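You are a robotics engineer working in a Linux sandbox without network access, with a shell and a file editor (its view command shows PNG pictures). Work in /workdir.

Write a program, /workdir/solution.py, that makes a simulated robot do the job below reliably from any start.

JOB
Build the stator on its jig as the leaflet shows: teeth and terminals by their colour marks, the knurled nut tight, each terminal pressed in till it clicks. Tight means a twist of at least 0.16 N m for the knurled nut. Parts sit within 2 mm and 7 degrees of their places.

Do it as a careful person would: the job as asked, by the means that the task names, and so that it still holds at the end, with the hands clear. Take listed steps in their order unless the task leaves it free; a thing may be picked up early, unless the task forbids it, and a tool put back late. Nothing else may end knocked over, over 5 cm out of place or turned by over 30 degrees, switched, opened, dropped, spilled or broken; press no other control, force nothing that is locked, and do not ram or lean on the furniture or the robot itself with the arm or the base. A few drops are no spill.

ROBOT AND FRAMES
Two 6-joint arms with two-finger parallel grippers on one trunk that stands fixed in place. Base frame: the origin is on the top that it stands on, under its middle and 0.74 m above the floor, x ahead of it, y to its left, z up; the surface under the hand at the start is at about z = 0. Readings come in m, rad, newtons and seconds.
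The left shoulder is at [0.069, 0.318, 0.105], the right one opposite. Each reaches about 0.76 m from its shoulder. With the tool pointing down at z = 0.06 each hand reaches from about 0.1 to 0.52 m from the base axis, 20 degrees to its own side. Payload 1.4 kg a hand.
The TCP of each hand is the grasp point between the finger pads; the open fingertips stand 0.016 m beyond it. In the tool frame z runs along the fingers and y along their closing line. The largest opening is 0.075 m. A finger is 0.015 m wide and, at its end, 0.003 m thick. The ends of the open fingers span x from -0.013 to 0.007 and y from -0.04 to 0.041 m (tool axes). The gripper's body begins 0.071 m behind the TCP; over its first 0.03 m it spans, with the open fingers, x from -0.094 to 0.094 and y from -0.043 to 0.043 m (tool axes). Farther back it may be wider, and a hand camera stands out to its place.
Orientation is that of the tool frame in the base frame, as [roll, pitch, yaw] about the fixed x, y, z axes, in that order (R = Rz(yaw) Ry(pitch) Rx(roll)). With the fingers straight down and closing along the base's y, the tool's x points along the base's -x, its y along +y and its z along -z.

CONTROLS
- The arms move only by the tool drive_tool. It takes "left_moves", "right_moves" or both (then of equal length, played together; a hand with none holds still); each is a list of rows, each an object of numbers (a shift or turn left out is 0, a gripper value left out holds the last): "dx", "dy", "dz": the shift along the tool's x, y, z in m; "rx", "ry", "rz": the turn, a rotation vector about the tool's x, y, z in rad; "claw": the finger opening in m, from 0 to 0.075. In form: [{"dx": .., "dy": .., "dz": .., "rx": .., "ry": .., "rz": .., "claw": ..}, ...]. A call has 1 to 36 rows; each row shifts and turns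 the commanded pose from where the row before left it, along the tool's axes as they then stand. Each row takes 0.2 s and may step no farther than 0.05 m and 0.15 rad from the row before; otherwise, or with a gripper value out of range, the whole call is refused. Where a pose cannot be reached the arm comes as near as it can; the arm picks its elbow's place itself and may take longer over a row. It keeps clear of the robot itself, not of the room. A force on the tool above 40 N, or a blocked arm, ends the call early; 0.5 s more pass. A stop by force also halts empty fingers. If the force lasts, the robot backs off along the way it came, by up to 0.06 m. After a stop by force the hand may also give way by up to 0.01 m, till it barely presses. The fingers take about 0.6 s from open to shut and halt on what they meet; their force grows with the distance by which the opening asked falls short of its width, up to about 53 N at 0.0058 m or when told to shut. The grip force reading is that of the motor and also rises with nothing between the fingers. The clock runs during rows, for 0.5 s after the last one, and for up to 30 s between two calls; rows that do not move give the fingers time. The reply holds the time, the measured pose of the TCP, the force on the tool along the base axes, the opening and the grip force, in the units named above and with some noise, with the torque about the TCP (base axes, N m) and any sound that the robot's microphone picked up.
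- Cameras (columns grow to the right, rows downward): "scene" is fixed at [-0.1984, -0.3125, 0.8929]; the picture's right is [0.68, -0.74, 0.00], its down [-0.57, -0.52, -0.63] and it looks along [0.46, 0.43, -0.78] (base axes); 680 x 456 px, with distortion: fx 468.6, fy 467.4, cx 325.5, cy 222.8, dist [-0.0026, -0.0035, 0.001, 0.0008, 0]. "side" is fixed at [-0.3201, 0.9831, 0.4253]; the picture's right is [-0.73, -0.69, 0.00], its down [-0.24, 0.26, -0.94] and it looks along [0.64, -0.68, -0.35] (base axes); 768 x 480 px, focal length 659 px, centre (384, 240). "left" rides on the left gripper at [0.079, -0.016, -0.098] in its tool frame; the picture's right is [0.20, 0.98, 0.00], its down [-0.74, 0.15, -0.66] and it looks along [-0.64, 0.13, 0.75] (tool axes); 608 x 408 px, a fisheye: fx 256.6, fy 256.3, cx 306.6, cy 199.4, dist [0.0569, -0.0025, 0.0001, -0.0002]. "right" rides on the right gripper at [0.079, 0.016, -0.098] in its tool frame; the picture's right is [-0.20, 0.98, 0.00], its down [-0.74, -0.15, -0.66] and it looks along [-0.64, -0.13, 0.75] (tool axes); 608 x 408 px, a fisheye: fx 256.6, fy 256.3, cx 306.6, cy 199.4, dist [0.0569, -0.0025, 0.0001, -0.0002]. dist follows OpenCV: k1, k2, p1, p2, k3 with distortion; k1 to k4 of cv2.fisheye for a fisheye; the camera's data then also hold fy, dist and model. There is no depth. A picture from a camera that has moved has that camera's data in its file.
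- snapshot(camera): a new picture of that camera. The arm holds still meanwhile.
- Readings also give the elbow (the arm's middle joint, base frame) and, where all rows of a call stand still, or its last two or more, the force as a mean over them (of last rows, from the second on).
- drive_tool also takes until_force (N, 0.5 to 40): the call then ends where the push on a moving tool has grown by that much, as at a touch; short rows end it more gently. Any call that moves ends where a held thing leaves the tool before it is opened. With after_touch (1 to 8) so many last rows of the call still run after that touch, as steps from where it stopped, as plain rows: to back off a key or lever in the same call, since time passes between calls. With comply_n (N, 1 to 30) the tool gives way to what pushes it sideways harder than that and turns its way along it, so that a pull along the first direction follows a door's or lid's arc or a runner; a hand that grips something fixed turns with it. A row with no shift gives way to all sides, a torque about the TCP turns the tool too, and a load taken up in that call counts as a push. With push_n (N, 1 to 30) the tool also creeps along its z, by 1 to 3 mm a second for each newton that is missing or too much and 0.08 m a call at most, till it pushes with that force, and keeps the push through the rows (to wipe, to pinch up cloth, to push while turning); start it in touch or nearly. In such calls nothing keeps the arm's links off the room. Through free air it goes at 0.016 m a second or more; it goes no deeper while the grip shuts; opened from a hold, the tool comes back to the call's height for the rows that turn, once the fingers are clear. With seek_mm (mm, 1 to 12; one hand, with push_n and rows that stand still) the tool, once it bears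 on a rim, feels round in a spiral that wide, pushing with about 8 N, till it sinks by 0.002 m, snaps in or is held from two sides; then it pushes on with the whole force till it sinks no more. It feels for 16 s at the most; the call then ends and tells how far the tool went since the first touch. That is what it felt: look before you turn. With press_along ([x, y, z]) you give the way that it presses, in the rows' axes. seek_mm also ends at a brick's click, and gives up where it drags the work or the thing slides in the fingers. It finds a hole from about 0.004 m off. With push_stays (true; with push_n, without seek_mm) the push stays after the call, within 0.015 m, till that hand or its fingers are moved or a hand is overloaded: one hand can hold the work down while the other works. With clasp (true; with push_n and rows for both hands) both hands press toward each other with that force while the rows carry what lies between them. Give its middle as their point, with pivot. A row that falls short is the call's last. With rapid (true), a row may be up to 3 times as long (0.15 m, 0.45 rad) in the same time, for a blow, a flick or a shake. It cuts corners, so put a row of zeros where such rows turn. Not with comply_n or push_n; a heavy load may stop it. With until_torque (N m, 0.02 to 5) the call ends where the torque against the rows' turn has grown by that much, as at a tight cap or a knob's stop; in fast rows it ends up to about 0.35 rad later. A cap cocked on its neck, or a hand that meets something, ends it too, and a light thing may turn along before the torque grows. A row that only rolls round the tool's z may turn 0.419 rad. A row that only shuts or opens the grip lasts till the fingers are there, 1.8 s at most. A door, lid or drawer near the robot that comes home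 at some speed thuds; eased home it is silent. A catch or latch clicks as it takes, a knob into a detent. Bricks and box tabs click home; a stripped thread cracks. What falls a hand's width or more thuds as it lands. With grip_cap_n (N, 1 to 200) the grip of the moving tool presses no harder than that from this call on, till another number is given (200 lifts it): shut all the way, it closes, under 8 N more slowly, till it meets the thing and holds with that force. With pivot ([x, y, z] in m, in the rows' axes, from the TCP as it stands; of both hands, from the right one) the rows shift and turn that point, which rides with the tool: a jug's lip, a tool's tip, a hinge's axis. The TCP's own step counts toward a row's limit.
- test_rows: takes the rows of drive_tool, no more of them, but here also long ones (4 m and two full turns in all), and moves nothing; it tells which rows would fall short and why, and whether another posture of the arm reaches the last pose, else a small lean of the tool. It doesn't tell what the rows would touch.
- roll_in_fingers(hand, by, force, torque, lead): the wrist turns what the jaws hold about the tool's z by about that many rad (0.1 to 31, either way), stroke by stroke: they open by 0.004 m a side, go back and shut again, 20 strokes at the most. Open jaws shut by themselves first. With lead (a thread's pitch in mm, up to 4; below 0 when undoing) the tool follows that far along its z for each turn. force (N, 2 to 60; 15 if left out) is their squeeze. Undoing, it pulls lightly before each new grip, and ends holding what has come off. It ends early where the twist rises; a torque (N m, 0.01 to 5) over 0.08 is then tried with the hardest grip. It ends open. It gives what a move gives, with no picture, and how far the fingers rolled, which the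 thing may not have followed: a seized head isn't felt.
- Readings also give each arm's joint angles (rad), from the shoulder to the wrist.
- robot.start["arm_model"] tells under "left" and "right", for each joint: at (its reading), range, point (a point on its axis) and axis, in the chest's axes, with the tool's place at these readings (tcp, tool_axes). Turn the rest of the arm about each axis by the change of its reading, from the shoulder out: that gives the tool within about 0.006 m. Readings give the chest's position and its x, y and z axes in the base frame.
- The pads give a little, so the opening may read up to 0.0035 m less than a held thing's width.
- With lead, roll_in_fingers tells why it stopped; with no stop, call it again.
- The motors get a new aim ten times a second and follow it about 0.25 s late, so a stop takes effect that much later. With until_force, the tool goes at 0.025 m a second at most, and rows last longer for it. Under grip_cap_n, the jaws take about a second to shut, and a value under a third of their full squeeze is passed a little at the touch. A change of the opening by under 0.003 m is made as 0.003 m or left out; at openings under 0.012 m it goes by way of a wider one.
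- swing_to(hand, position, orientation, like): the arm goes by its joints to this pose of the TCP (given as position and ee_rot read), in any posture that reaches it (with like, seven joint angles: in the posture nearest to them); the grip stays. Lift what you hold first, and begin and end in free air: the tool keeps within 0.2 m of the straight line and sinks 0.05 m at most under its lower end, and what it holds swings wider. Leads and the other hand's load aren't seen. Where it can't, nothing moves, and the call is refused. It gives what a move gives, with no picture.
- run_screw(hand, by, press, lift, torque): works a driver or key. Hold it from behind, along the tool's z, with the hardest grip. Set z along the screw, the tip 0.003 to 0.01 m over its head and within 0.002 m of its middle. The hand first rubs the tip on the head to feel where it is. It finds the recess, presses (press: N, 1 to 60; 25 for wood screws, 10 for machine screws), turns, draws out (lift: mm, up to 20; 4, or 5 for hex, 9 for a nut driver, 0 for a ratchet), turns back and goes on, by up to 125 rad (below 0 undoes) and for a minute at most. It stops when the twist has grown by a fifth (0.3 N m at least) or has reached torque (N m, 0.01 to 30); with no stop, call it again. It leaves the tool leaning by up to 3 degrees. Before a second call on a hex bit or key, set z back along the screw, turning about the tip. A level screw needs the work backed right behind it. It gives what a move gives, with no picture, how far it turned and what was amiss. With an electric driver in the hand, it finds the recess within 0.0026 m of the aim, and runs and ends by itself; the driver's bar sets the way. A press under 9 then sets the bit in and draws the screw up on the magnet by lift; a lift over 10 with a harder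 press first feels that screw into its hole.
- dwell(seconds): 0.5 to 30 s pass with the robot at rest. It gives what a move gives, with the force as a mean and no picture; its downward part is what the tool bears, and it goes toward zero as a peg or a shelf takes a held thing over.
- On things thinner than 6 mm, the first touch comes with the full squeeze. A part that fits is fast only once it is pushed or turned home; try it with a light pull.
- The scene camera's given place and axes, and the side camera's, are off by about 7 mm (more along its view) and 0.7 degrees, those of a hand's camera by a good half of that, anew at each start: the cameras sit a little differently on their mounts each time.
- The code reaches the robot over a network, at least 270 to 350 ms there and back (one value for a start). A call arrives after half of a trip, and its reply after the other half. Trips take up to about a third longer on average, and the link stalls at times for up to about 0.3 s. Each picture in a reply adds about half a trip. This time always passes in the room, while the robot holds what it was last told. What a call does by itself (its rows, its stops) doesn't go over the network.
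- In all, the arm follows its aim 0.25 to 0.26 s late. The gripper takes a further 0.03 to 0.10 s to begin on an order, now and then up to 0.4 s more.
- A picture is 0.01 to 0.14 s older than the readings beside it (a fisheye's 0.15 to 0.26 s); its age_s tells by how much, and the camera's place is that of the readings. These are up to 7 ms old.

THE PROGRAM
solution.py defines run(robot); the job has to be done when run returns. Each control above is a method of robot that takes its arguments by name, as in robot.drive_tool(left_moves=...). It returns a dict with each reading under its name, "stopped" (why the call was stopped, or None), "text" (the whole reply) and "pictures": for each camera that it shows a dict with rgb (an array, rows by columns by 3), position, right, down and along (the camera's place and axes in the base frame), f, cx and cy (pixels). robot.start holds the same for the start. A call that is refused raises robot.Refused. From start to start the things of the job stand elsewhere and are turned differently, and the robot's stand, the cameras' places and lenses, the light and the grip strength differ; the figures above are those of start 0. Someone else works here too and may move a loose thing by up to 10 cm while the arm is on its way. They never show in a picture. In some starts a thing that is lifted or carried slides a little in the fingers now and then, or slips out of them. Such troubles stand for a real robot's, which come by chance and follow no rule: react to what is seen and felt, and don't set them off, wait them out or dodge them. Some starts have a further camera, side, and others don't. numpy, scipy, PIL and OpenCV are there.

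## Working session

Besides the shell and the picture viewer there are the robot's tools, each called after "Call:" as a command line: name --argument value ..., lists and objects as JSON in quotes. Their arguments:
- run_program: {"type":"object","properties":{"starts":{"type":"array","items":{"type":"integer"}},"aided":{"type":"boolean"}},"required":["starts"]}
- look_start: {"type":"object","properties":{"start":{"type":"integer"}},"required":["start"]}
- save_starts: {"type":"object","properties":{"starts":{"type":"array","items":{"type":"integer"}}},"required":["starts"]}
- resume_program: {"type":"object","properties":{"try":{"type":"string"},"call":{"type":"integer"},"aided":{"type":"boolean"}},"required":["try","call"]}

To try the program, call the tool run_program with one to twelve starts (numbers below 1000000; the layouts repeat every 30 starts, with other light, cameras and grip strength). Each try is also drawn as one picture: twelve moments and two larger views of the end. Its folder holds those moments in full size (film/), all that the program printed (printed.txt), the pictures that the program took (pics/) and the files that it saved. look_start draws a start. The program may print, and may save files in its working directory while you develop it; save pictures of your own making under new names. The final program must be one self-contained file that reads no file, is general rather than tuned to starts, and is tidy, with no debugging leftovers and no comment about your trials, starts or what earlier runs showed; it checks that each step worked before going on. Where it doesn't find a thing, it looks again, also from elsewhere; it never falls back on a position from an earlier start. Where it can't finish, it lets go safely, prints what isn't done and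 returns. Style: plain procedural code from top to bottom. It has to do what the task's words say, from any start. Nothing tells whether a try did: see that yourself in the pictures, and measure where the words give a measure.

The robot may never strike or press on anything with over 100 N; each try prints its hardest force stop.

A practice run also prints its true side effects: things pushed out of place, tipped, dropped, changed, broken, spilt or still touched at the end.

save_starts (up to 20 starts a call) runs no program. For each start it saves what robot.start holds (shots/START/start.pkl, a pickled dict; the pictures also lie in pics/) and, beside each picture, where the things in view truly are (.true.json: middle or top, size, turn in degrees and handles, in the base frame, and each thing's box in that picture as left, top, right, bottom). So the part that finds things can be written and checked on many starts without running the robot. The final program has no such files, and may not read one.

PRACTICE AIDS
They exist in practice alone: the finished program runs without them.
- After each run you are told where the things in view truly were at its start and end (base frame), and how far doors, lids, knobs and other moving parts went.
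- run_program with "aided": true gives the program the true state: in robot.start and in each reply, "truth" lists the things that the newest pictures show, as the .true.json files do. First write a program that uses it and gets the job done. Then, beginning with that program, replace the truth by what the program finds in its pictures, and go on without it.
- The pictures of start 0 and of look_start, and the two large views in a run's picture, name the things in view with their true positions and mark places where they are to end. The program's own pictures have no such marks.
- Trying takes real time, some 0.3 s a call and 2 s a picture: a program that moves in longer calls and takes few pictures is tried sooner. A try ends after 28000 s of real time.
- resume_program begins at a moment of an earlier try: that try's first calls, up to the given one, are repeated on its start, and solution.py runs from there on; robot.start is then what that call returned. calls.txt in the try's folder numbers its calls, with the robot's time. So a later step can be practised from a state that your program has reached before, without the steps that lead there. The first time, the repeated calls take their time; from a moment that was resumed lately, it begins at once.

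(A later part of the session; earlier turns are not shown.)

```bash
cd /workdir; cat src/c_vision.py src/d_calibration.py
```

```text
# ---------------------------------------------------------------- pictures

LENS = {}
ERROR = {hand: np.zeros(17) for hand in SIDE}    # joint offsets, camera mount, shift and lean of the arm's foot
WHITE = {hand: np.ones(3, np.float32) for hand in SIDE}


def project(X):
    r = np.hypot(X[..., 0], X[..., 1]) + 1e-12
    angle = np.arctan2(r, X[..., 2])
    k, a2 = LENS['dist'], angle * angle
    scale = angle * (1 + a2 * (k[0] + a2 * (k[1] + a2 * (k[2] + a2 * k[3])))) / r
    return np.stack([LENS['f'] * X[..., 0] * scale + LENS['cx'], LENS['fy'] * X[..., 1] * scale + LENS['cy']], -1)


def unproject(uv):
    x, y = (uv[..., 0] - LENS['cx']) / LENS['f'], (uv[..., 1] - LENS['cy']) / LENS['fy']
    k, bent = LENS['dist'], np.hypot(x, y) + 1e-12
    angle = bent
    for _ in range(8):
        a2 = angle * angle
        angle = bent / (1 + a2 * (k[0] + a2 * (k[1] + a2 * (k[2] + a2 * k[3]))))
    return np.stack([x / bent * np.sin(angle), y / bent * np.sin(angle), np.cos(angle)], -1)


def mount(hand, error=None):
    """The hand camera in the tool frame."""
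    s = SIDE[hand]
    T = shift(0.0787, -0.0162 * s, -0.0979)
    axes = np.array([[0.2027 * s, 0.9792, 0], [-0.739, 0.153 * s, -0.656], [-0.6425, 0.133 * s, 0.7545]])
    T[:3, :3] = Rotation.from_matrix(axes.T).as_matrix()
    return T @ twist((ERROR[hand] if error is None else error)[6:12])


def foot_error(hand, error):
    return foot(hand) @ twist([*error[12:17], 0]) @ inv(foot(hand))


def tool_pose(hand, q, error=None):
    """Where the tool truly is at these joint readings."""
    error = ERROR[hand] if error is None else error
    return foot_error(hand, error) @ forward(hand, q + error[:6])


def joints_for(hand, T):
    """The joint readings at which the tool truly has this pose."""
    return inverse(hand, inv(foot_error(hand, ERROR[hand])) @ T) - ERROR[hand][:6]


def pixels(view, points):
    return project(apply(inv(view['camera']), points))


def sample(image, uv, how=cv2.INTER_LINEAR):
    flat = np.resize(uv.reshape(-1, 2).astype(np.float32), (uv.size // 2048 + 1, 1024, 2))
    values = cv2.remap(image, flat, None, how, borderMode=cv2.BORDER_CONSTANT)
    return values.reshape(-1, *image.shape[2:])[:uv.size // 2].reshape(uv.shape[:-1] + image.shape[2:])


# ---------------------------------------------------------------- fitting a shape to the edges in pictures

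def edge_channels():
    """For each pair of materials, the colour direction in which their border shows; zero where only brightness tells."""
    chroma = TINT - TINT.mean(1, keepdims=True)
    W = chroma[:, None] - chroma[None]
    off_copper = unit(np.cross([1, 1, 1], TINT[COPPER]))
    for a in (RED, YELLOW):
        for b in (COPPER, BRASS):
            W[a, b] = off_copper * np.sign(off_copper @ W[a, b])
            W[b, a] = -W[a, b]
    W[YELLOW, BRASS], W[BRASS, YELLOW] = TINT[YELLOW] - TINT[BRASS], TINT[BRASS] - TINT[YELLOW]
    W[DARK, METAL], W[DARK, BACKGROUND], W[METAL, DARK] = -1, -1, 1
    return unit(W)


CHANNEL = edge_channels()
PIXEL_STEP = 0.25


def outline(model, eye):
    """The visible borders of a shape: points, outward directions, lengths and the materials on both sides."""
    points, along, left, right = model['edges'].transpose(1, 0, 2)
    rays = points - eye
    rim = ((rays * left).sum(1) < 0) != ((rays * right).sum(1) < 0)
    points, along, rays = points[rim], along[rim], rays[rim]
    out = np.cross(along, unit(rays))
    length = norm(out, axis=1)
    out = unit(out) * np.sign((out * (left + right)[rim]).sum(1))[:, None]
    nudge = out * norm(rays, axis=1)[:, None]
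    inside, outside = first_hit(model, eye, rays - 0.0002 * nudge)[0], first_hit(model, eye, rays + 0.0016 * nudge)[0]
    inner, outer = model['material'][inside], model['material'][outside]
    keep = (inside == model['owner'][rim]) & (inner != outer)
    return points[keep], out[keep], length[keep], inner[keep], outer[keep]


def edge_profiles(model, pose, view, spread, pivot, others, slip=0.0):
    """Edge strength across each visible border, and how the border moves with a change of pose about the pivot."""
    to_camera = inv(view['camera']) @ pose
    points, out, length, inner, outer = outline(model, inv(to_camera)[:3, 3])
    X = apply(to_camera, points)
    uv = project(X)
    seen = sample(view['open'], uv) > 0.99
    for other, place in others:
        T = inv(place) @ view['camera']
        seen[seen] = first_hit(other, T[:3, 3], (X[seen] + 0.5 * MM * out[seen] @ to_camera[:3, :3].T) @ T[:3, :3].T)[1] > 0.995
    if seen.sum() < 8:
        return None
    X, uv, out, length = X[seen], uv[seen], out[seen] @ to_camera[:3, :3].T, length[seen]
    across = unit(project(X + 1e-4 * out) - uv)
    pull = np.stack([((project(X + 1e-5 * e) - uv) * across).sum(1) / 1e-5 for e in np.eye(3)], 1)
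    frame = inv(view['camera']) @ pivot
    pull, arm = pull @ frame[:3, :3], (X - frame[:3, 3]) @ frame[:3, :3]
    J = np.c_[pull, np.cross(arm, pull)]
    reach = np.ceil(np.clip(2.5 * norm(J * spread, axis=1).max(), 3, 40))
    offsets = np.arange(-reach - 1, reach + 1.01, PIXEL_STEP)
    colour = sample(view['image'], (uv + slip)[:, None] + offsets[:, None] * across[:, None], cv2.INTER_CUBIC)
    change, channel = colour[:, :-8] - colour[:, 8:], CHANNEL[inner[seen], outer[seen]]
    strength = np.where(channel.any(1)[:, None], np.maximum(np.einsum('nsk,nk->ns', change, channel), 0), np.abs(change.mean(2)))
    weight = np.minimum(length * LENS['f'] / norm(X, axis=1), 4.0)
    return dict(J=J, strength=strength, offsets=offsets[4:-4], weight=weight, uv=uv, across=across)


def edge_score(p, moves, blur, most):
    """The edge strength under the borders, for each of several moves of them (in pixels, across each border)."""
    every = slice(None, None, 1 + len(p['J']) // most)
    soft = cv2.GaussianBlur(np.tanh(p['strength'][every] / 25).astype(np.float32), (25, 1), blur / PIXEL_STEP)
    index = np.clip((moves[0] @ moves[1][every].T - p['offsets'][0]) / PIXEL_STEP + 0.5, 0, soft.shape[1] - 1)
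    return soft[np.arange(len(soft)), index.astype(int)] @ p['weight'][every] * every.step


def coarse_step(profiles, spread, room):
    """The change of pose that lays the borders on the strongest edges, by a narrowing random search."""
    rng = np.random.default_rng(0)
    best, size = np.zeros((1, 6)), 1.2
    for blur in (1.5, 1.0, 0.6, 0.4):
        tries = np.r_[best, best[rng.integers(len(best), size=500)] + size * rng.standard_normal((500, 6))]
        score = -0.004 * ((tries + room) ** 2).sum(1) * sum(p['weight'].sum() for p in profiles)
        score += sum(edge_score(p, (tries * spread, p['J']), blur, 500 // len(profiles)) for p in profiles)
        best, size = tries[np.argsort(-score)[:12]], size * 0.4
    return best[0] * spread


def best_slip(p):
    """The small shift in the picture that makes up for that camera's own error."""
    tries = grid(*[np.arange(-2.5, 2.6, 0.5)] * 2)
    return tries[(edge_score(p, (tries, p['across']), 0.6, 200) - 0.004 * p['weight'].sum() * (tries ** 2).sum(1)).argmax()]


def nearest_edges(p, width):
    """For each border point, the offset of the best edge near it and the trust in that edge."""
    strength, rows = p['strength'], np.arange(len(p['J']))
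    peak = (strength[:, 1:-1] >= strength[:, :-2]) & (strength[:, 1:-1] > strength[:, 2:])
    i = (strength[:, 1:-1] * peak * np.exp(-0.5 * (p['offsets'][1:-1] / width) ** 2)).argmax(1) + 1
    a, b, c = strength[rows, i - 1], strength[rows, i], strength[rows, i + 1]
    offset = p['offsets'][i] + PIXEL_STEP * np.clip(0.5 * (a - c) / np.minimum(a - 2 * b + c, -1e-6), -1, 1)
    return offset, np.clip((b * peak[rows, i - 1] - 4) / 16, 0, 1) / (1 + (offset / (0.6 * width)) ** 2)


def fit(model, pose, views, spread, pivot=None, others=(), search=2):
    """Fit a pose to the pictures. spread: how unsure it is along and about the pivot's axes.
    Gives the pose and the share of its borders that lie on an edge."""
    pivot = shift(*apply(pose, model['skin']).mean(0)) if pivot is None else pivot
    spread, total, slips = np.array(spread, float) + 1e-7, np.zeros(6), np.zeros((len(views), 2))
    stiffness = 1e9 if len(views) == 1 else 2.0
    for stage in ['search'] * search + ['slip'] * (len(views) > 1) + [1.2, 0.8]:
        place = pivot @ twist(total) @ inv(pivot) @ pose
        unsure = spread * (0.4 if total.any() else 1.0) * (stage == 'search')
        profiles = [edge_profiles(model, place, v, unsure, pivot @ shift(*total[:3]), others, slip) for v, slip in zip(views, slips)]
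        profiles, seen = [p for p in profiles if p], [i for i, p in enumerate(profiles) if p]
        if not profiles:
            return pose, 0.0
        if stage == 'search':
            total = total + coarse_step(profiles, unsure, total / spread)
        elif stage == 'slip':
            slips[seen] = [best_slip(p) for p in profiles]
        else:
            found = [nearest_edges(p, stage) for p in profiles]
            firm, now = np.r_[1 / spread ** 2, np.full(2 * len(seen), stiffness)], np.r_[total, slips[seen].ravel()]
            A = np.c_[np.concatenate([p['J'] for p in profiles]), block_diag(*[p['across'] for p in profiles])]
            offset, trust, weight = np.concatenate([(*f, p['weight']) for f, p in zip(found, profiles)], axis=1)
            step = np.zeros(len(now))
            for _ in range(3):
                w = trust * weight / (1 + ((offset - A @ step) / stage) ** 2)
                step = np.linalg.solve(A.T @ (A * w[:, None]) + np.diag(firm), A.T @ (w * offset) - firm * now)
            total, slips[seen] = (now + step)[:6], (now + step)[6:].reshape(-1, 2)
    return pivot @ twist(total) @ inv(pivot) @ pose, trust @ weight / weight.sum()


# ---------------------------------------------------------------- the jig, and the arms' errors measured on it

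JIG_TOP = 0.024
POCKET_ANGLES = np.radians(15 + 30 * np.arange(12))
MARK_COLOURS = np.array([YELLOW, BLUE, BLUE, RED, RED, YELLOW] * 2)
MARKS = 0.065 * np.c_[np.cos(POCKET_ANGLES), np.sin(POCKET_ANGLES), np.zeros(12)] + [0, 0, JIG_TOP + 0.4 * MM]
TIP = [(6.7, 0, 15.7), (6.7, 2.8, 15.7), (-4.1, 0, 15.7), (-4.1, 2.8, 15.7), (-31.4, 0, -14), (-31.4, 2.8, -14), (7, 0, -14), (7, 7.8, -14)]
ROOT = [(8, 0, -14), (8, 8, -14), (-32, 0, -14), (-32, 4, -14), (8, 0, -62), (8, 24, -48), (8, 24, -62), (-75, 0, -55), (-75, 20, -55)]


def fingers(opening, parts=(TIP, ROOT)):
    return [(np.array(part) * [1, s, 1] + [0, s * opening / MM / 2, 0], DARK) for part in parts for s in (1, -1)]


def open_pixels(hand, opening):
    """1 where the camera looks past its own gripper."""
    mask = np.zeros((408, 608), np.uint8)
    cv2.circle(mask, (round(LENS['cx']), round(LENS['cy'])), 296, 1, -1)
    mask[:2], mask[:, :2], mask[:, -2:], mask[292:] = 0, 0, 0, 0
    for corners, _ in fingers(opening):
        points = np.concatenate([corners + (np.roll(corners, k, 0) - corners) * share for k in range(1, 5) for share in (0, 0.5)])
        cv2.fillConvexPoly(mask, cv2.convexHull(project(apply(inv(mount(hand)), points * MM)).round().astype(np.int32)), 0)
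    return cv2.erode(mask, np.ones((5, 5), np.uint8)).astype(np.float32)


def develop(view):
    """Bring a picture up to date with the calibration: true camera pose, colour balance, mask."""
    view['tool'] = tool_pose(view['hand'], view['joints'])
    view['camera'] = view['tool'] @ mount(view['hand'])
    view['image'] = view['rgb'].astype(np.float32) * WHITE[view['hand']]
    view['open'] = open_pixels(view['hand'], view['opening'])
    view['free'] = view['open']
    view.pop('likeness', None)
    return view


def make_view(hand, picture, opening):
    LENS.update({key: float(picture[key]) for key in ('f', 'fy', 'cx', 'cy')}, dist=[float(k) for k in picture['dist']])
    camera = shift(*picture['position'])
    camera[:3, :3] = Rotation.from_matrix(np.array([picture['right'], picture['down'], picture['along']]).T).as_matrix()
    joints = inverse(hand, camera @ inv(mount(hand, np.zeros(17))))
    return develop(dict(hand=hand, rgb=picture['rgb'], joints=joints, opening=opening))


def on_plane(view, uv, z):
    eye, rays = view['camera'][:3, 3], unproject(uv) @ view['camera'][:3, :3].T
    return eye + rays * ((z - eye[2]) / np.minimum(rays[..., 2], -1e-3))[..., None]


def colour_spots(image):
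    """Small round spots of red, yellow or blue: colour, column, row."""
    r, g, b = np.moveaxis(image, -1, 0) / (image.max(-1) + 15)
    spots = []
    for colour, level in enumerate((r - np.maximum(g, b) - abs(g - b), np.minimum(r, g) - b - abs(r - g) / 2, (b - r) / 2)):
        _, labels, stats, _ = cv2.connectedComponentsWithStats((level > 0.14).astype(np.uint8))
        for label, (x, y, w, h, area) in enumerate(stats):
            if 6 < area < 700 and area > 0.5 * w * h and 1 < x < 606 - w and 1 < y < 406 - h:
                rows, columns = np.mgrid[y - 2:y + h + 2, x - 2:x + w + 2]
                patch = level[rows, columns]
                weight = np.clip(1.6 * patch / np.percentile(patch[labels[rows, columns] == label], 80) - 0.3, 0, 1)
                spots.append((colour, np.average(columns, weights=weight), np.average(rows, weights=weight)))
    return np.array(spots).reshape(-1, 3)


def find_marks(view):
    """The jig's ring of colour marks in a picture: the jig's pose to the camera, which marks show, and where."""
    spots = colour_spots(view['image'])
    points = on_plane(view, spots[:, 1:], JIG_TOP)
    pairs = (spots[:, :1] == MARK_COLOURS) & (norm(points - view['camera'][:3, 3], axis=1) < 0.7)[:, None]
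    if pairs.sum() < 8:
        return None
    guesses = []
    for heading in np.radians([0, -15, 15, -30, 30]):
        middles = (points[:, None] - apply(rz(heading), MARKS))[pairs]
        votes = np.exp(-((middles[:, None] - middles) ** 2).sum(-1) / 0.009 ** 2).sum(1)
        guesses += [(v - abs(heading), shift(*m) @ rz(heading)) for v, m in zip(votes, middles)]
    for _, guess in sorted(guesses, key=lambda g: -g[0])[:12:3]:
        jig = inv(view['camera']) @ guess
        scale = LENS['f'] / norm(jig[:3, 3])
        for tolerance in (0.013 * scale, 0.007 * scale, 2.0, 0.7):
            gaps = norm(project(apply(jig, MARKS))[:, None] - spots[:, 1:], axis=2) + 1e3 * (MARK_COLOURS[:, None] != spots[:, 0])
            shown, uv = gaps.min(1) < tolerance, spots[gaps.argmin(1), 1:]
            if shown.sum() < (5 if tolerance > 2 else 8):
                break
            step = least_squares(lambda x: np.r_[(project(apply(jig @ twist(x), MARKS)) - uv)[shown].ravel(), x[3:] * tolerance],
                                 np.zeros(6), loss='soft_l1', f_scale=0.1 * tolerance)
            jig = jig @ twist(step.x)
        else:
            if (view['camera'] @ jig)[2, 2] > 0.98 and np.std(step.fun) < 0.16:
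                return dict(jig=jig, shown=shown, uv=uv)
    return None


def measure_fingertips(hand, views):
    """Where the tool frame lies to the camera, from the outline of the open fingers."""
    camera = mount(hand, np.zeros(17))
    rows, columns = np.mgrid[:408, :608]
    tips = (unproject(np.dstack([columns, rows])) @ camera[:3, :3].T @ [0.090, 0, 0.072] > 0).astype(np.float32)
    backlit = np.sort([v['image'] for v in views], axis=0)[-2]
    view = dict(camera=camera, image=backlit, open=tips)
    pose, support = fit(shape(fingers(views[0]['opening'], [TIP])), np.eye(4), [view], [0.003, 0.003, 0.006, 0.005, 0.005, 0.008], camera)
    return inv(camera) @ pose, support


def calibrate(views, tools):
    """Find both arms' errors and the jig's pose from the pictures of its marks."""
    seen = {hand: [v for v in views if v['hand'] == hand and v.get('marks')] for hand in SIDE}
    firmness = np.r_[[10, 15, 20, 6, 8, 8], [60] * 3, [50] * 3, [60] * 3, [30, 20]]
    pads = np.array([[0, 0.0375, 0.01], [0, -0.0375, 0.01]])

    def misfit(x):
        jig, parts = shift(x[0], x[1]) @ rz(x[2]), []
        for hand, error in zip(SIDE, x[3:].reshape(2, -1)):
            parts += [error * firmness, 3000 * (apply(inv(mount(hand, error)), pads) - apply(tools[hand], pads))]
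            if seen[hand]:
                cameras = tool_pose(hand, np.array([v['joints'] for v in seen[hand]]), error) @ mount(hand, error)
                gaps = project(apply(inv(cameras) @ jig, MARKS)) - [v['marks']['uv'] for v in seen[hand]]
                parts.append(gaps[np.array([v['marks']['shown'] for v in seen[hand]])])
        return np.concatenate([p.ravel() for p in parts])

    guesses = np.array([v['camera'] @ v['marks']['jig'] for hand in SIDE for v in seen[hand]])
    first = np.r_[np.median(guesses[:, :2, 3], axis=0), np.median(np.arctan2(guesses[:, 1, 0], guesses[:, 0, 0])), np.zeros(34)]
    result = least_squares(misfit, first, loss='soft_l1', max_nfev=25)
    ERROR.update(zip(SIDE, result.x[3:].reshape(2, -1)))
    return shift(*result.x[:2]) @ rz(result.x[2]), float(np.sqrt(np.mean(result.fun ** 2)))


def balance_colours(views, jig):
    """Scale each camera's colours so that the table comes out a neutral grey."""
    table = apply(jig, grid(np.linspace(-0.15, 0.18, 20), np.linspace(-0.5, 0.5, 50), [0.0]))
    for hand in SIDE:
        shades = []
        for view in views:
            if view['hand'] == hand:
                uv = pixels(view, table)
                shades.append(sample(view['rgb'], uv)[sample(view['open'], uv) > 0.99])
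        WHITE[hand] = (140 / np.median(np.concatenate(shades), axis=0)).astype(np.float32)
```

```bash
cd /workdir; cat src/e_finding.py src/g_survey.py
```

```text
# ---------------------------------------------------------------- finding the things

def lying(roll, height, pitch=0.0, anchor=0.03):
    """A long part on its side, turned by roll about its length, with the point at anchor along it over the origin."""
    return shift(z=height) @ ry(np.pi / 2 - pitch) @ rz(roll) @ shift(z=-anchor)


UPRIGHT = np.eye(4)[None]
TOOTH_SIDES = [(0.0, 0.0127), (np.pi, 0.0087), (1.84, 0.0094), (-1.84, 0.0094)]
FALLEN_TOOTH = np.array([lying(roll, height + abs(np.sin(pitch)) * (anchor if pitch > 0 else 0.06 - anchor), pitch, anchor)
                         for roll, height in TOOTH_SIDES for pitch in (0, 0.3, -0.3) for anchor in (0.005, 0.055)])

# how each kind may rest, its turns to try, what gives it away (a spot of its paint or round rims: height, radius), and the least proof
SIGNS = [
    dict(kind='tray', rests=UPRIGHT, turns=np.radians(np.arange(0, 180, 10)), spot=(0.012, 0.06), paint=DARK, unsure=0.006, proof=(0.5, 0.2)),
    dict(kind='holder', rests=UPRIGHT, turns=np.radians(np.arange(0, 180, 10)), spot=(0.015, 0.035), paint=PAPER, unsure=0.012, proof=(0.5, 0.2)),
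    dict(kind='board', rests=UPRIGHT, turns=around(36), spot=(0.002, 0.065), paint=GREEN, unsure=0.006, proof=(0.5, 0.1)),
    dict(kind='sleeve', rests=UPRIGHT, turns=around(72)[:36], rims=[(0.03, 0.0527), (0.03, 0.059), (0, 0.059)], proof=(0.5, 0.1)),
    dict(kind='tooth', rests=UPRIGHT, turns=around(24), spot=(0.057, 0.007), guesses=5, proof=(0.55, 0.18)),
    dict(kind='nut', rests=UPRIGHT, turns=np.zeros(1), spot=(0.018, 0.012), paint=BRASS, proof=(0.6, 0.2)),
    dict(kind='tooth', rests=FALLEN_TOOTH, turns=around(36), spot=(0.012, 0.007), guesses=8, proof=(0.55, 0.22)),
    dict(kind='terminal', rests=lying(0, 0.006, anchor=0.017)[None], turns=around(24), spot=(0.006, 0.007), proof=(0.6, 0.22)),
    dict(kind='tooth', rests=FALLEN_TOOTH, turns=around(36), spot=(0.03, 0.007), guesses=8, proof=(0.55, 0.22)),
    dict(kind='terminal', rests=lying(0, 0.006, anchor=0.017)[None], turns=around(24), spot=(0.023, 0.007), proof=(0.6, 0.22)),
    dict(kind='mandrel', rests=UPRIGHT, turns=np.zeros(1), rims=[(0.051, 0.029), (0, 0.029)], proof=(0.2, 0.15))]
TELLING = np.array([3, 3, 3, 1.5, 1.5, 1, 0.5, 1, 0.1, 1], np.float32)
FLAT = ('tray', 'holder')
CELL = 0.002
SURE = 0.62


def likeness(view):
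    """For each material, how much each pixel looks like it (0 to 255)."""
    if 'likeness' not in view:
        image = cv2.GaussianBlur(view['image'], (0, 0), 0.7)
        chroma, level = (image @ np.array([1, np.exp(2j * np.pi / 3), np.exp(-2j * np.pi / 3)], np.complex64)), image.max(2)
        vivid = np.clip((np.abs(chroma) / (level + 20) - 0.1) / 0.18, 0, 1)
        layers = [vivid * np.exp(-(np.angle(chroma * np.exp(-1j * np.radians(hue), dtype=np.complex64)) / np.radians(width)) ** 4)
                  for hue, width in ((0, 13), (47, 12), (220, 35), (20, 17), (36, 11), (140, 40))]
        layers += [(1 - vivid) * np.clip((level - edge) / span, 0, 1) for edge, span in ((135, -45), (100, -30), (60, 30), (170, 25))]
        view['likeness'] = (255 * np.array(layers)).astype(np.uint8)
    return view['likeness']


def agreement(model, poses, views, mask='open'):
    """For each pose, how well the colours in the pictures match the model's, and how many pixels of it show."""
    matched, shown = np.zeros((2, len(poses)))
    for view in views:
        T = (inv(view['camera']) @ poses).astype(np.float32)
        toward = -np.einsum('nji,nj->ni', T[:, :3, :3], apply(T, model['middle'][None])[:, 0])
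        column, row = np.moveaxis(np.clip(project(apply(T, model['dots'].astype(np.float32))) + 0.5, 0, (607, 407)).astype(int), -1, 0)
        weight = model['shows'][(toward @ SIGHT_LINES.T).argmax(1)] * TELLING[model['paint']] * view[mask][row, column]
        weight *= LENS['f'] ** 2 / (toward ** 2).sum(1, keepdims=True)
        matched += (weight * likeness(view)[model['paint'], row, column]).sum(1) / 255
        shown += weight.sum(1)
    return matched / (shown + 20), shown


def from_above(views, cells, z, layer):
    """The mean over the pictures of some layer, laid on a level plane; near pictures count most."""
    total, weights = 0, 2.0
    for view in views:
        points = np.dstack([cells, np.full(cells.shape[:2], z)]).astype(np.float32)
        if (z, cells.shape) not in view['planes']:
            view['planes'][z, cells.shape] = project(apply(inv(view['camera']).astype(np.float32), points)).astype(np.float32)
        uv = view['planes'][z, cells.shape]
        distance = ((points - view['camera'][:3, 3].astype(np.float32)) ** 2).sum(2)
        weight = cv2.erode(cv2.remap(view['free'], uv, None, cv2.INTER_NEAREST), None) * (distance < 0.3) / distance
        total, weights = total + weight * layer(view, uv), weights + weight
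    return total / weights


def slopes(view, uv):
    """Edges as complex numbers that turn twice as fast as they do, so that light-to-dark counts like dark-to-light."""
    grey = cv2.remap(view['image'][..., 1].copy(), uv, None, cv2.INTER_LINEAR)
    slope = cv2.Sobel(grey, -1, 0, 1) + 1j * cv2.Sobel(grey, -1, 1, 0)
    return slope ** 2 / (np.abs(slope) ** 2 + 30 ** 2)


def hints(sign, colour, views, cells):
    """Places where a thing of this kind may be, the likeliest first."""
    if 'rims' in sign:
        offsets = np.tensordot([1, 1j], np.mgrid[-32:33, -32:33], 1) * CELL
        cue = 0
        for z, radius in sign['rims']:
            rim = np.exp(-((np.abs(offsets) - radius) / (1.3 * CELL)) ** 2)
            rim, edges = rim * np.exp(2j * np.angle(offsets)) / rim.sum(), from_above(views, cells, z, slopes)
            cue = cue + cv2.filter2D(edges.real, -1, rim.real) + cv2.filter2D(edges.imag, -1, rim.imag)
    else:
        (z, radius), cells = sign['spot'], cells[::2, ::2]
        paint = sign.get('paint', colour)
        cue = from_above(views, cells, z, lambda view, uv: cv2.remap(likeness(view)[paint], uv, None, cv2.INTER_LINEAR) / np.float32(255))
        cue, wide = cv2.GaussianBlur(cue, (0, 0), radius / CELL / 4), int(2.2 * radius / CELL + 3)
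        cue = cue - cv2.dilate(cv2.erode(cue, np.ones((wide, wide))), np.ones((wide + 8, wide + 8)))
    peaks = (cue >= cv2.dilate(cue, np.ones((5, 5)))) & (cue > 0.04)
    return cells[peaks][np.argsort(-cue[peaks])]


def best_views(views, point, count, mask='open'):
    """The nearest pictures that show a point."""
    patch = point + grid([-0.012, 0.012], [-0.012, 0.012], [0.0])
    showing = [v for v in views if sample(v[mask], pixels(v, patch)).sum() > 2.5 and norm(v['camera'][:3, 3] - point) < 0.6]
    return sorted(showing, key=lambda v: norm(v['camera'][:3, 3] - point))[:count]


def middle(thing):
    return apply(thing['pose'], thing['model']['middle'])


def gain(model, poses, views):
    """How many pixels each pose explains, less those that speak against it."""
    share, shown = agreement(model, poses, views, 'free')
    return (share - 0.3) * (shown if model['hull'].max() < 0.065 and model['hull'][:, 2].max() > 0.025 else shown > 0)


def polish(model, pose, views, spread):
    """Improve a pose's gain by a narrowing random search."""
    rng, pivot = np.random.default_rng(0), shift(*apply(pose, model['middle']))
    best = np.zeros((1, 6))
    for size in (1.0, 0.7, 0.35):
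        tries = np.r_[best, best[rng.integers(len(best), size=100)] + size * rng.standard_normal((100, 6)) * spread]
        poses = pivot @ twist(tries.T) @ inv(pivot) @ pose
        gains = gain(model, poses, views)
        best = tries[np.argsort(-gains)[:5]]
    return poses[gains.argmax()]


def neighbours(thing, reach=0.14):
    return [(t['model'], t['pose']) for t in THINGS if t is not thing and t['pose'] is not None and norm(middle(t) - middle(thing)) < reach]


def is_upright(pose):
    return pose[2, 2] > 0.95


def settle(thing, views, unsure=0.003):
    """Fit a resting thing to the pictures, also turned round or end for end. Gives the share of its borders and colours that match."""
    model, upright, others = thing['model'], is_upright(thing['pose']), neighbours(thing)
    lean = 0.004 if upright else 0.08 if thing['kind'] == 'tooth' else 0.01
    spread = [unsure, unsure, 0.0008 if lean < 0.05 else 0.002, lean, lean, 0.1]
    fits = [fit(model, thing['pose'], views, spread, others=others)]
    about = fits[0][0] @ shift(*model['middle'] * [1, 1, 1.12 if thing['kind'] == 'terminal' else 1])
    rivals = about @ (rz(around(36)) if upright else np.array([np.eye(4), rx(np.pi)])) @ inv(about) @ fits[0][0]
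    if upright:
        turned = agreement(model, rivals, views)[0]
        rivals = unlike(rivals, turned * (turned > turned[0] - 0.05) * np.r_[9, np.ones(35)], 2 if thing['kind'] in ('tooth', 'board') else 1, model)
    fits += [fit(model, pose, views, spread, others=others) for pose in rivals[1:]]
    shares = agreement(model, np.array([pose for pose, _ in fits]), views, 'free')[0]
    (thing['pose'], support), share = max(zip(fits, shares), key=lambda f: f[0][1] + 0.4 * f[1])
    return support, share


def blot(views, model, pose):
    """Mark the pixels that a known thing covers."""
    for view in views:
        if np.linalg.solve(view['camera'], pose[:, 3])[2] > 0:
            for corners in model['corners']:
                hull = cv2.convexHull(pixels(view, apply(pose, corners)).round().astype(np.int32))
                cv2.fillConvexPoly(view['free'], hull, 0)
                cv2.polylines(view['free'], [hull], True, 0, 2)


def find_things(views, centre, half):
    """Search a patch of the table, in these pictures, for every thing whose place isn't known."""
    axes = [np.arange(c - h, c + h, CELL) for c, h in zip(centre, half)]
    cells = grid(*axes).reshape(len(axes[0]), -1, 2)
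    for view in views:
        view.update(free=view['open'].copy(), planes={})
    blot(views, MARK_SPOTS, JIG['pose'])
    for thing in THINGS:
        if thing['pose'] is not None and thing['kind'] not in FLAT:
            blot(views, thing['model'], thing['pose'])
    for sign in SIGNS:
        for colour in (None, RED, YELLOW, BLUE):
            missing = [t for t in THINGS if t['pose'] is None and (t['kind'], t['colour']) == (sign['kind'], colour)]
            if missing:
                match_hints(sign, missing, hints(sign, colour, views, cells), views)
    for view in views:
        view['planes'] = {}


def unlike(poses, scores, count, model):
    """The best few poses that differ clearly from one another."""
    chosen, corners = [], apply(poses, model['hull'] - model['middle'])
    while len(chosen) < count and scores.max(initial=0) > 0:
        chosen.append(poses[scores.argmax()])
        scores = scores * (norm(corners - corners[scores.argmax()], axis=2).mean(1) > 0.009)
    return chosen


def has_room(model, pose):
    points = apply(pose, model['outer'])
    return min(gap_to(surroundings(), points[None])[0], points[:, 2].min()) > -0.004


def best_pose_at(sign, thing, place, views):
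    """The likeliest pose of a thing at a hinted place and its merit, if the pictures bear it out."""
    model, near = thing['model'], best_views(views, place, 5, 'free')
    lean = 0.1 if len(sign['rests']) > 1 else 0.0
    spread = np.array([sign.get('unsure', 0.003)] * 2 + [lean / 50, lean, lean, 0.15])
    base = 0.0 if sign['kind'] in FLAT else ground(place[:2])
    poses = shift(*place[:2], base) @ compose(rz(sign['turns']), sign['rests'])
    if not lean:
        first = polish(model, poses[gain(model, poses, near[:4]).argmax()], near[:4], spread)
        poses = np.r_[poses, shift(*apply(first, model['middle'])[:2], base) @ rz(sign['turns']) @ shift(*-model['middle'][:2])]
    guesses = np.array([polish(model, pose, near[:4], spread)
                        for pose in unlike(poses, gain(model, poses, near[:4]), sign.get('guesses', 1), model)]).reshape(-1, 4, 4)
    gains = gain(model, guesses, near) * (agreement(model, guesses, near, 'free')[0] > 0.9 * sign['proof'][0])
    best = (0.0, None)
    for pose in unlike(guesses, gains * (gains > 0.55 * gains.max(initial=0)), 4, model):
        guess = dict(thing, pose=pose)
        support, share = settle(guess, near, sign.get('unsure', 0.003))
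        apart = has_room(model, guess['pose'])
        TRACE.append((thing['name'], middle(guess), share, support, apart, len(near), np.degrees(np.arctan2(*guess['pose'][[1, 0], 0]))))
        if share > sign['proof'][0] and support > sign['proof'][1] and apart and support + 0.4 * share > best[0]:
            best = (support + 0.4 * share, guess['pose'])
    return best


def ground(xy):
    """The height of the table, or of the flat thing on it, at a point."""
    flats = [JIG] + [t for t in THINGS if t['kind'] in FLAT and t['pose'] is not None]
    return max(0.0, *(1 - first_hit(t['model'], apply(inv(t['pose']), np.r_[xy, 1.0]), -t['pose'][2:3, :3])[1][0] for t in flats))


def match_hints(sign, missing, places, views):
    """Give the missing things of one kind their poses: the sure ones at once, the doubtful ones by merit."""
    def accept(merit, pose):
        thing = missing.pop(0)
        thing.update(merit=merit, pose=pose)
        blot(views if thing['kind'] not in FLAT else [], thing['model'], pose)

    height, findings = (sign.get('rims') or [sign.get('spot')])[0][0], []
    places = [np.r_[xy, max(height, ground(xy) + 0.005)] for xy in places[:40]]
    for place in [p for p in places if gap_to(FIXTURES, p[None, None])[0] > 0][:3 * len(missing) + 5]:
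        findings.append(best_pose_at(sign, missing[0], place, views))
        if findings[-1][0] > SURE:
            accept(*findings.pop())
        if not missing:
            return
    for merit, pose in sorted(findings, key=lambda finding: -finding[0]):
        if missing and merit and has_room(missing[0]['model'], pose):
            accept(merit, pose)


def find_leaflet(views, jig):
    """The leaflet stands behind the jig and leans back: its pose, from its white lower edge."""
    xs, ys = np.arange(0.38, 0.66, 0.003), jig[1, 3] + np.arange(-0.4, 0.4, 0.003)
    cells = grid(xs, ys).reshape(len(xs), -1, 2)
    for view in views:
        view.update(free=view['open'], planes={})
    white = from_above(views, cells, 0.004, lambda view, uv: cv2.remap(likeness(view)[PAPER], uv, None, cv2.INTER_LINEAR) / 255)
    tries = grid(np.arange(0.42, 0.6, 0.003), jig[1, 3] + np.arange(-0.15, 0.15, 0.006), np.radians(np.arange(-16, 17, 2)))
    poses = shift(tries[:, 0], tries[:, 1]) @ rz(tries[:, 2])
    sheet = grid([0.004, 0.01], np.linspace(-0.205, 0.205, 30), [0.0])
    beside = np.r_[sheet * [-1, 1, 1], np.tile(grid([0.004, 0.01], [-0.225, -0.218, 0.218, 0.225], [0.0]), (2, 1))]
    inside, outside = (sample(white, ((apply(poses, p)[..., :2] - cells[0, 0]) / 0.003)[..., ::-1]).sum(1) for p in (sheet, beside))
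    return poses[(inside - outside).argmax()] if (inside - outside).max() > 15 else None


def list_things():
    def add(kind, colour, model, count=1):
        name = kind if colour is None else f'{COLOUR_NAMES[colour]} {kind}'
        THINGS.extend(dict(name=name, kind=kind, colour=colour, model=model, pose=None, merit=0.0, fitted=False, failures=0, shunned=[]) for _ in range(count))

    for colour in (RED, YELLOW, BLUE):
        add('tooth', colour, tooth(colour), 4)
        add('terminal', colour, terminal(colour))
    for kind, model in (('sleeve', sleeve()), ('mandrel', mandrel()), ('board', board()), ('nut', nut())):
        add(kind, None, model)
    add('tray', None, part([(box(-54.5, 54.5, 68.6, 0, 12), DARK)], 3 * MM), 2)
    add('holder', None, part([(box(-20, 20, 55, 0, 15), PAPER)], 2 * MM))


SPOTS = [(rod(4.5, 24, 24.4, x / MM, y / MM, 16), colour) for (x, y, _), colour in zip(MARKS, MARK_COLOURS)]
MARK_SPOTS = shape(SPOTS)
JIG = dict(model=shape([(box(-84, 84, 84, 0, 10), STEEL), (rod(72, 10, 24, sides=48), METAL)], 3 * MM), pose=None)
LEAFLET = dict(model=shape([([(x, y, z) for x, z in ((0, 0), (95, 305), (200, 0)) for y in (-216, 216)], PAPER)], 10 * MM), pose=None)
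TRACE = []
# ---------------------------------------------------------------- the survey

SWEEP = [(1.1, 0.16, 0.16, 0.0), (0.3, 0.16, 0.16, 0.0), (-0.45, 0.16, 0.16, 0.0), (-1.2, 0.16, 0.16, 0.0),
         (-1.0, 0.3, 0.21, 0.3), (-0.35, 0.3, 0.21, 0.3), (0.3, 0.3, 0.21, 0.3), (0.95, 0.3, 0.21, 0.3)]


def calibration_postures(hand, jig, count):
    """Postures as unlike one another as can be, from which the hand's camera sees the jig."""
    facing = -SIDE[hand] * np.arctan2(*(inv(foot(hand)) @ jig)[[1, 0], 3])
    q = np.random.default_rng(0).uniform([facing - 0.8, -0.6, 0.5, -0.2, 0.8, -1.9], [facing + 0.8, 1.0, 2.3, 1.46, 2.35, 1.9], (30000, 6))
    tool = forward(hand, q)
    camera = tool @ mount(hand)
    distance = norm(camera[:, :3, 3] - jig[:3, 3], axis=1)
    fair = (camera[:, 2, 3] > 0.5 * distance) & (tool[:, 2, 2] < -0.6) & (tool[:, 2, 3] < 0.3) & (tool[:, 1, 3] * SIDE[hand] > -0.08)
    q, camera, distance = q[fair], camera[fair], distance[fair]
    fair = sample(cv2.erode(open_pixels(hand, 0.075), np.ones((25, 25))), project(apply(inv(camera) @ jig, MARKS))).sum(1) > 10.5
    q, distance = q[fair], distance[fair]
    fair = clearance(hand, q, 0.075, FIXTURES, rough=True, floor=CAUTION['floor']) > 0.02
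    q = q[fair][np.argsort(distance[fair])[:120]]
    chosen = list(q[:1])
    while 0 < len(chosen) < count:
        chosen.append(q[norm((q[:, None] - chosen) * [1, 1, 1, 1, 1.3, 0.5], axis=2).min(1).argmax()])
    return sorted(chosen, key=lambda q: q[5])


def robot_fixtures():
    feet = [body([(rod(42, 0, 110, sides=16), DARK), (box(-45, 30, 102, 0, 8), DARK)], foot(hand)) for hand in SIDE]
    return [body([(rod(55, 0, 600, sides=16), DARK)], np.eye(4))] + feet


def survey(robot):
    """Look over the table with both hand cameras, find the jig and calibrate the arms on it."""
    FIXTURES[:] = robot_fixtures() + [body([(box(465, 700, 900, 0, 450), DARK)], np.eye(4))]
    for hand in SIDE:
        note(robot.start, hand, lost=True)
    for hand in SIDE:
        glide(robot, hand, tool_pose(hand, posture(hand, -ARM[hand]['aim'][0], 0.24, 0.19, 0.2)), speed=0.15, opening=0.075)
    views = []
    park(robot, 'right')
    for hand in SIDE:
        for place in SWEEP:
            travel(robot, hand, posture(hand, *place))
            views.append(look(robot, hand))
    tools = {hand: measure_fingertips(hand, [v for v in views if v['hand'] == hand])[0] for hand in SIDE}
    for view in views:
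        view['marks'] = find_marks(view)
    if not any(view['marks'] for view in views):
        return None, views
    jig, _ = calibrate(views, tools)
    for hand in SIDE:
        for goal in calibration_postures(hand, jig, 7):
            travel(robot, hand, goal)
            views.append(look(robot, hand))
            views[-1]['marks'] = find_marks(views[-1])
        park(robot, hand)
    jig, misfit = calibrate(views, tools)
    balance_colours([develop(view) for view in views], jig)
    print(f'jig at {jig[:2, 3].round(3)}, calibrated to {misfit:.2f} px')
    views = [develop(view) for view in views]
    JIG['pose'], LEAFLET['pose'] = jig, find_leaflet(views, jig)
    FIXTURES[:] = robot_fixtures() + [JIG, FIXTURES[-1] if LEAFLET['pose'] is None else LEAFLET]
    list_things()
    find_things(views, (0.3, jig[1, 3]), (0.34, 0.68))
    CAUTION['floor'] = -0.002
    return jig, views
```

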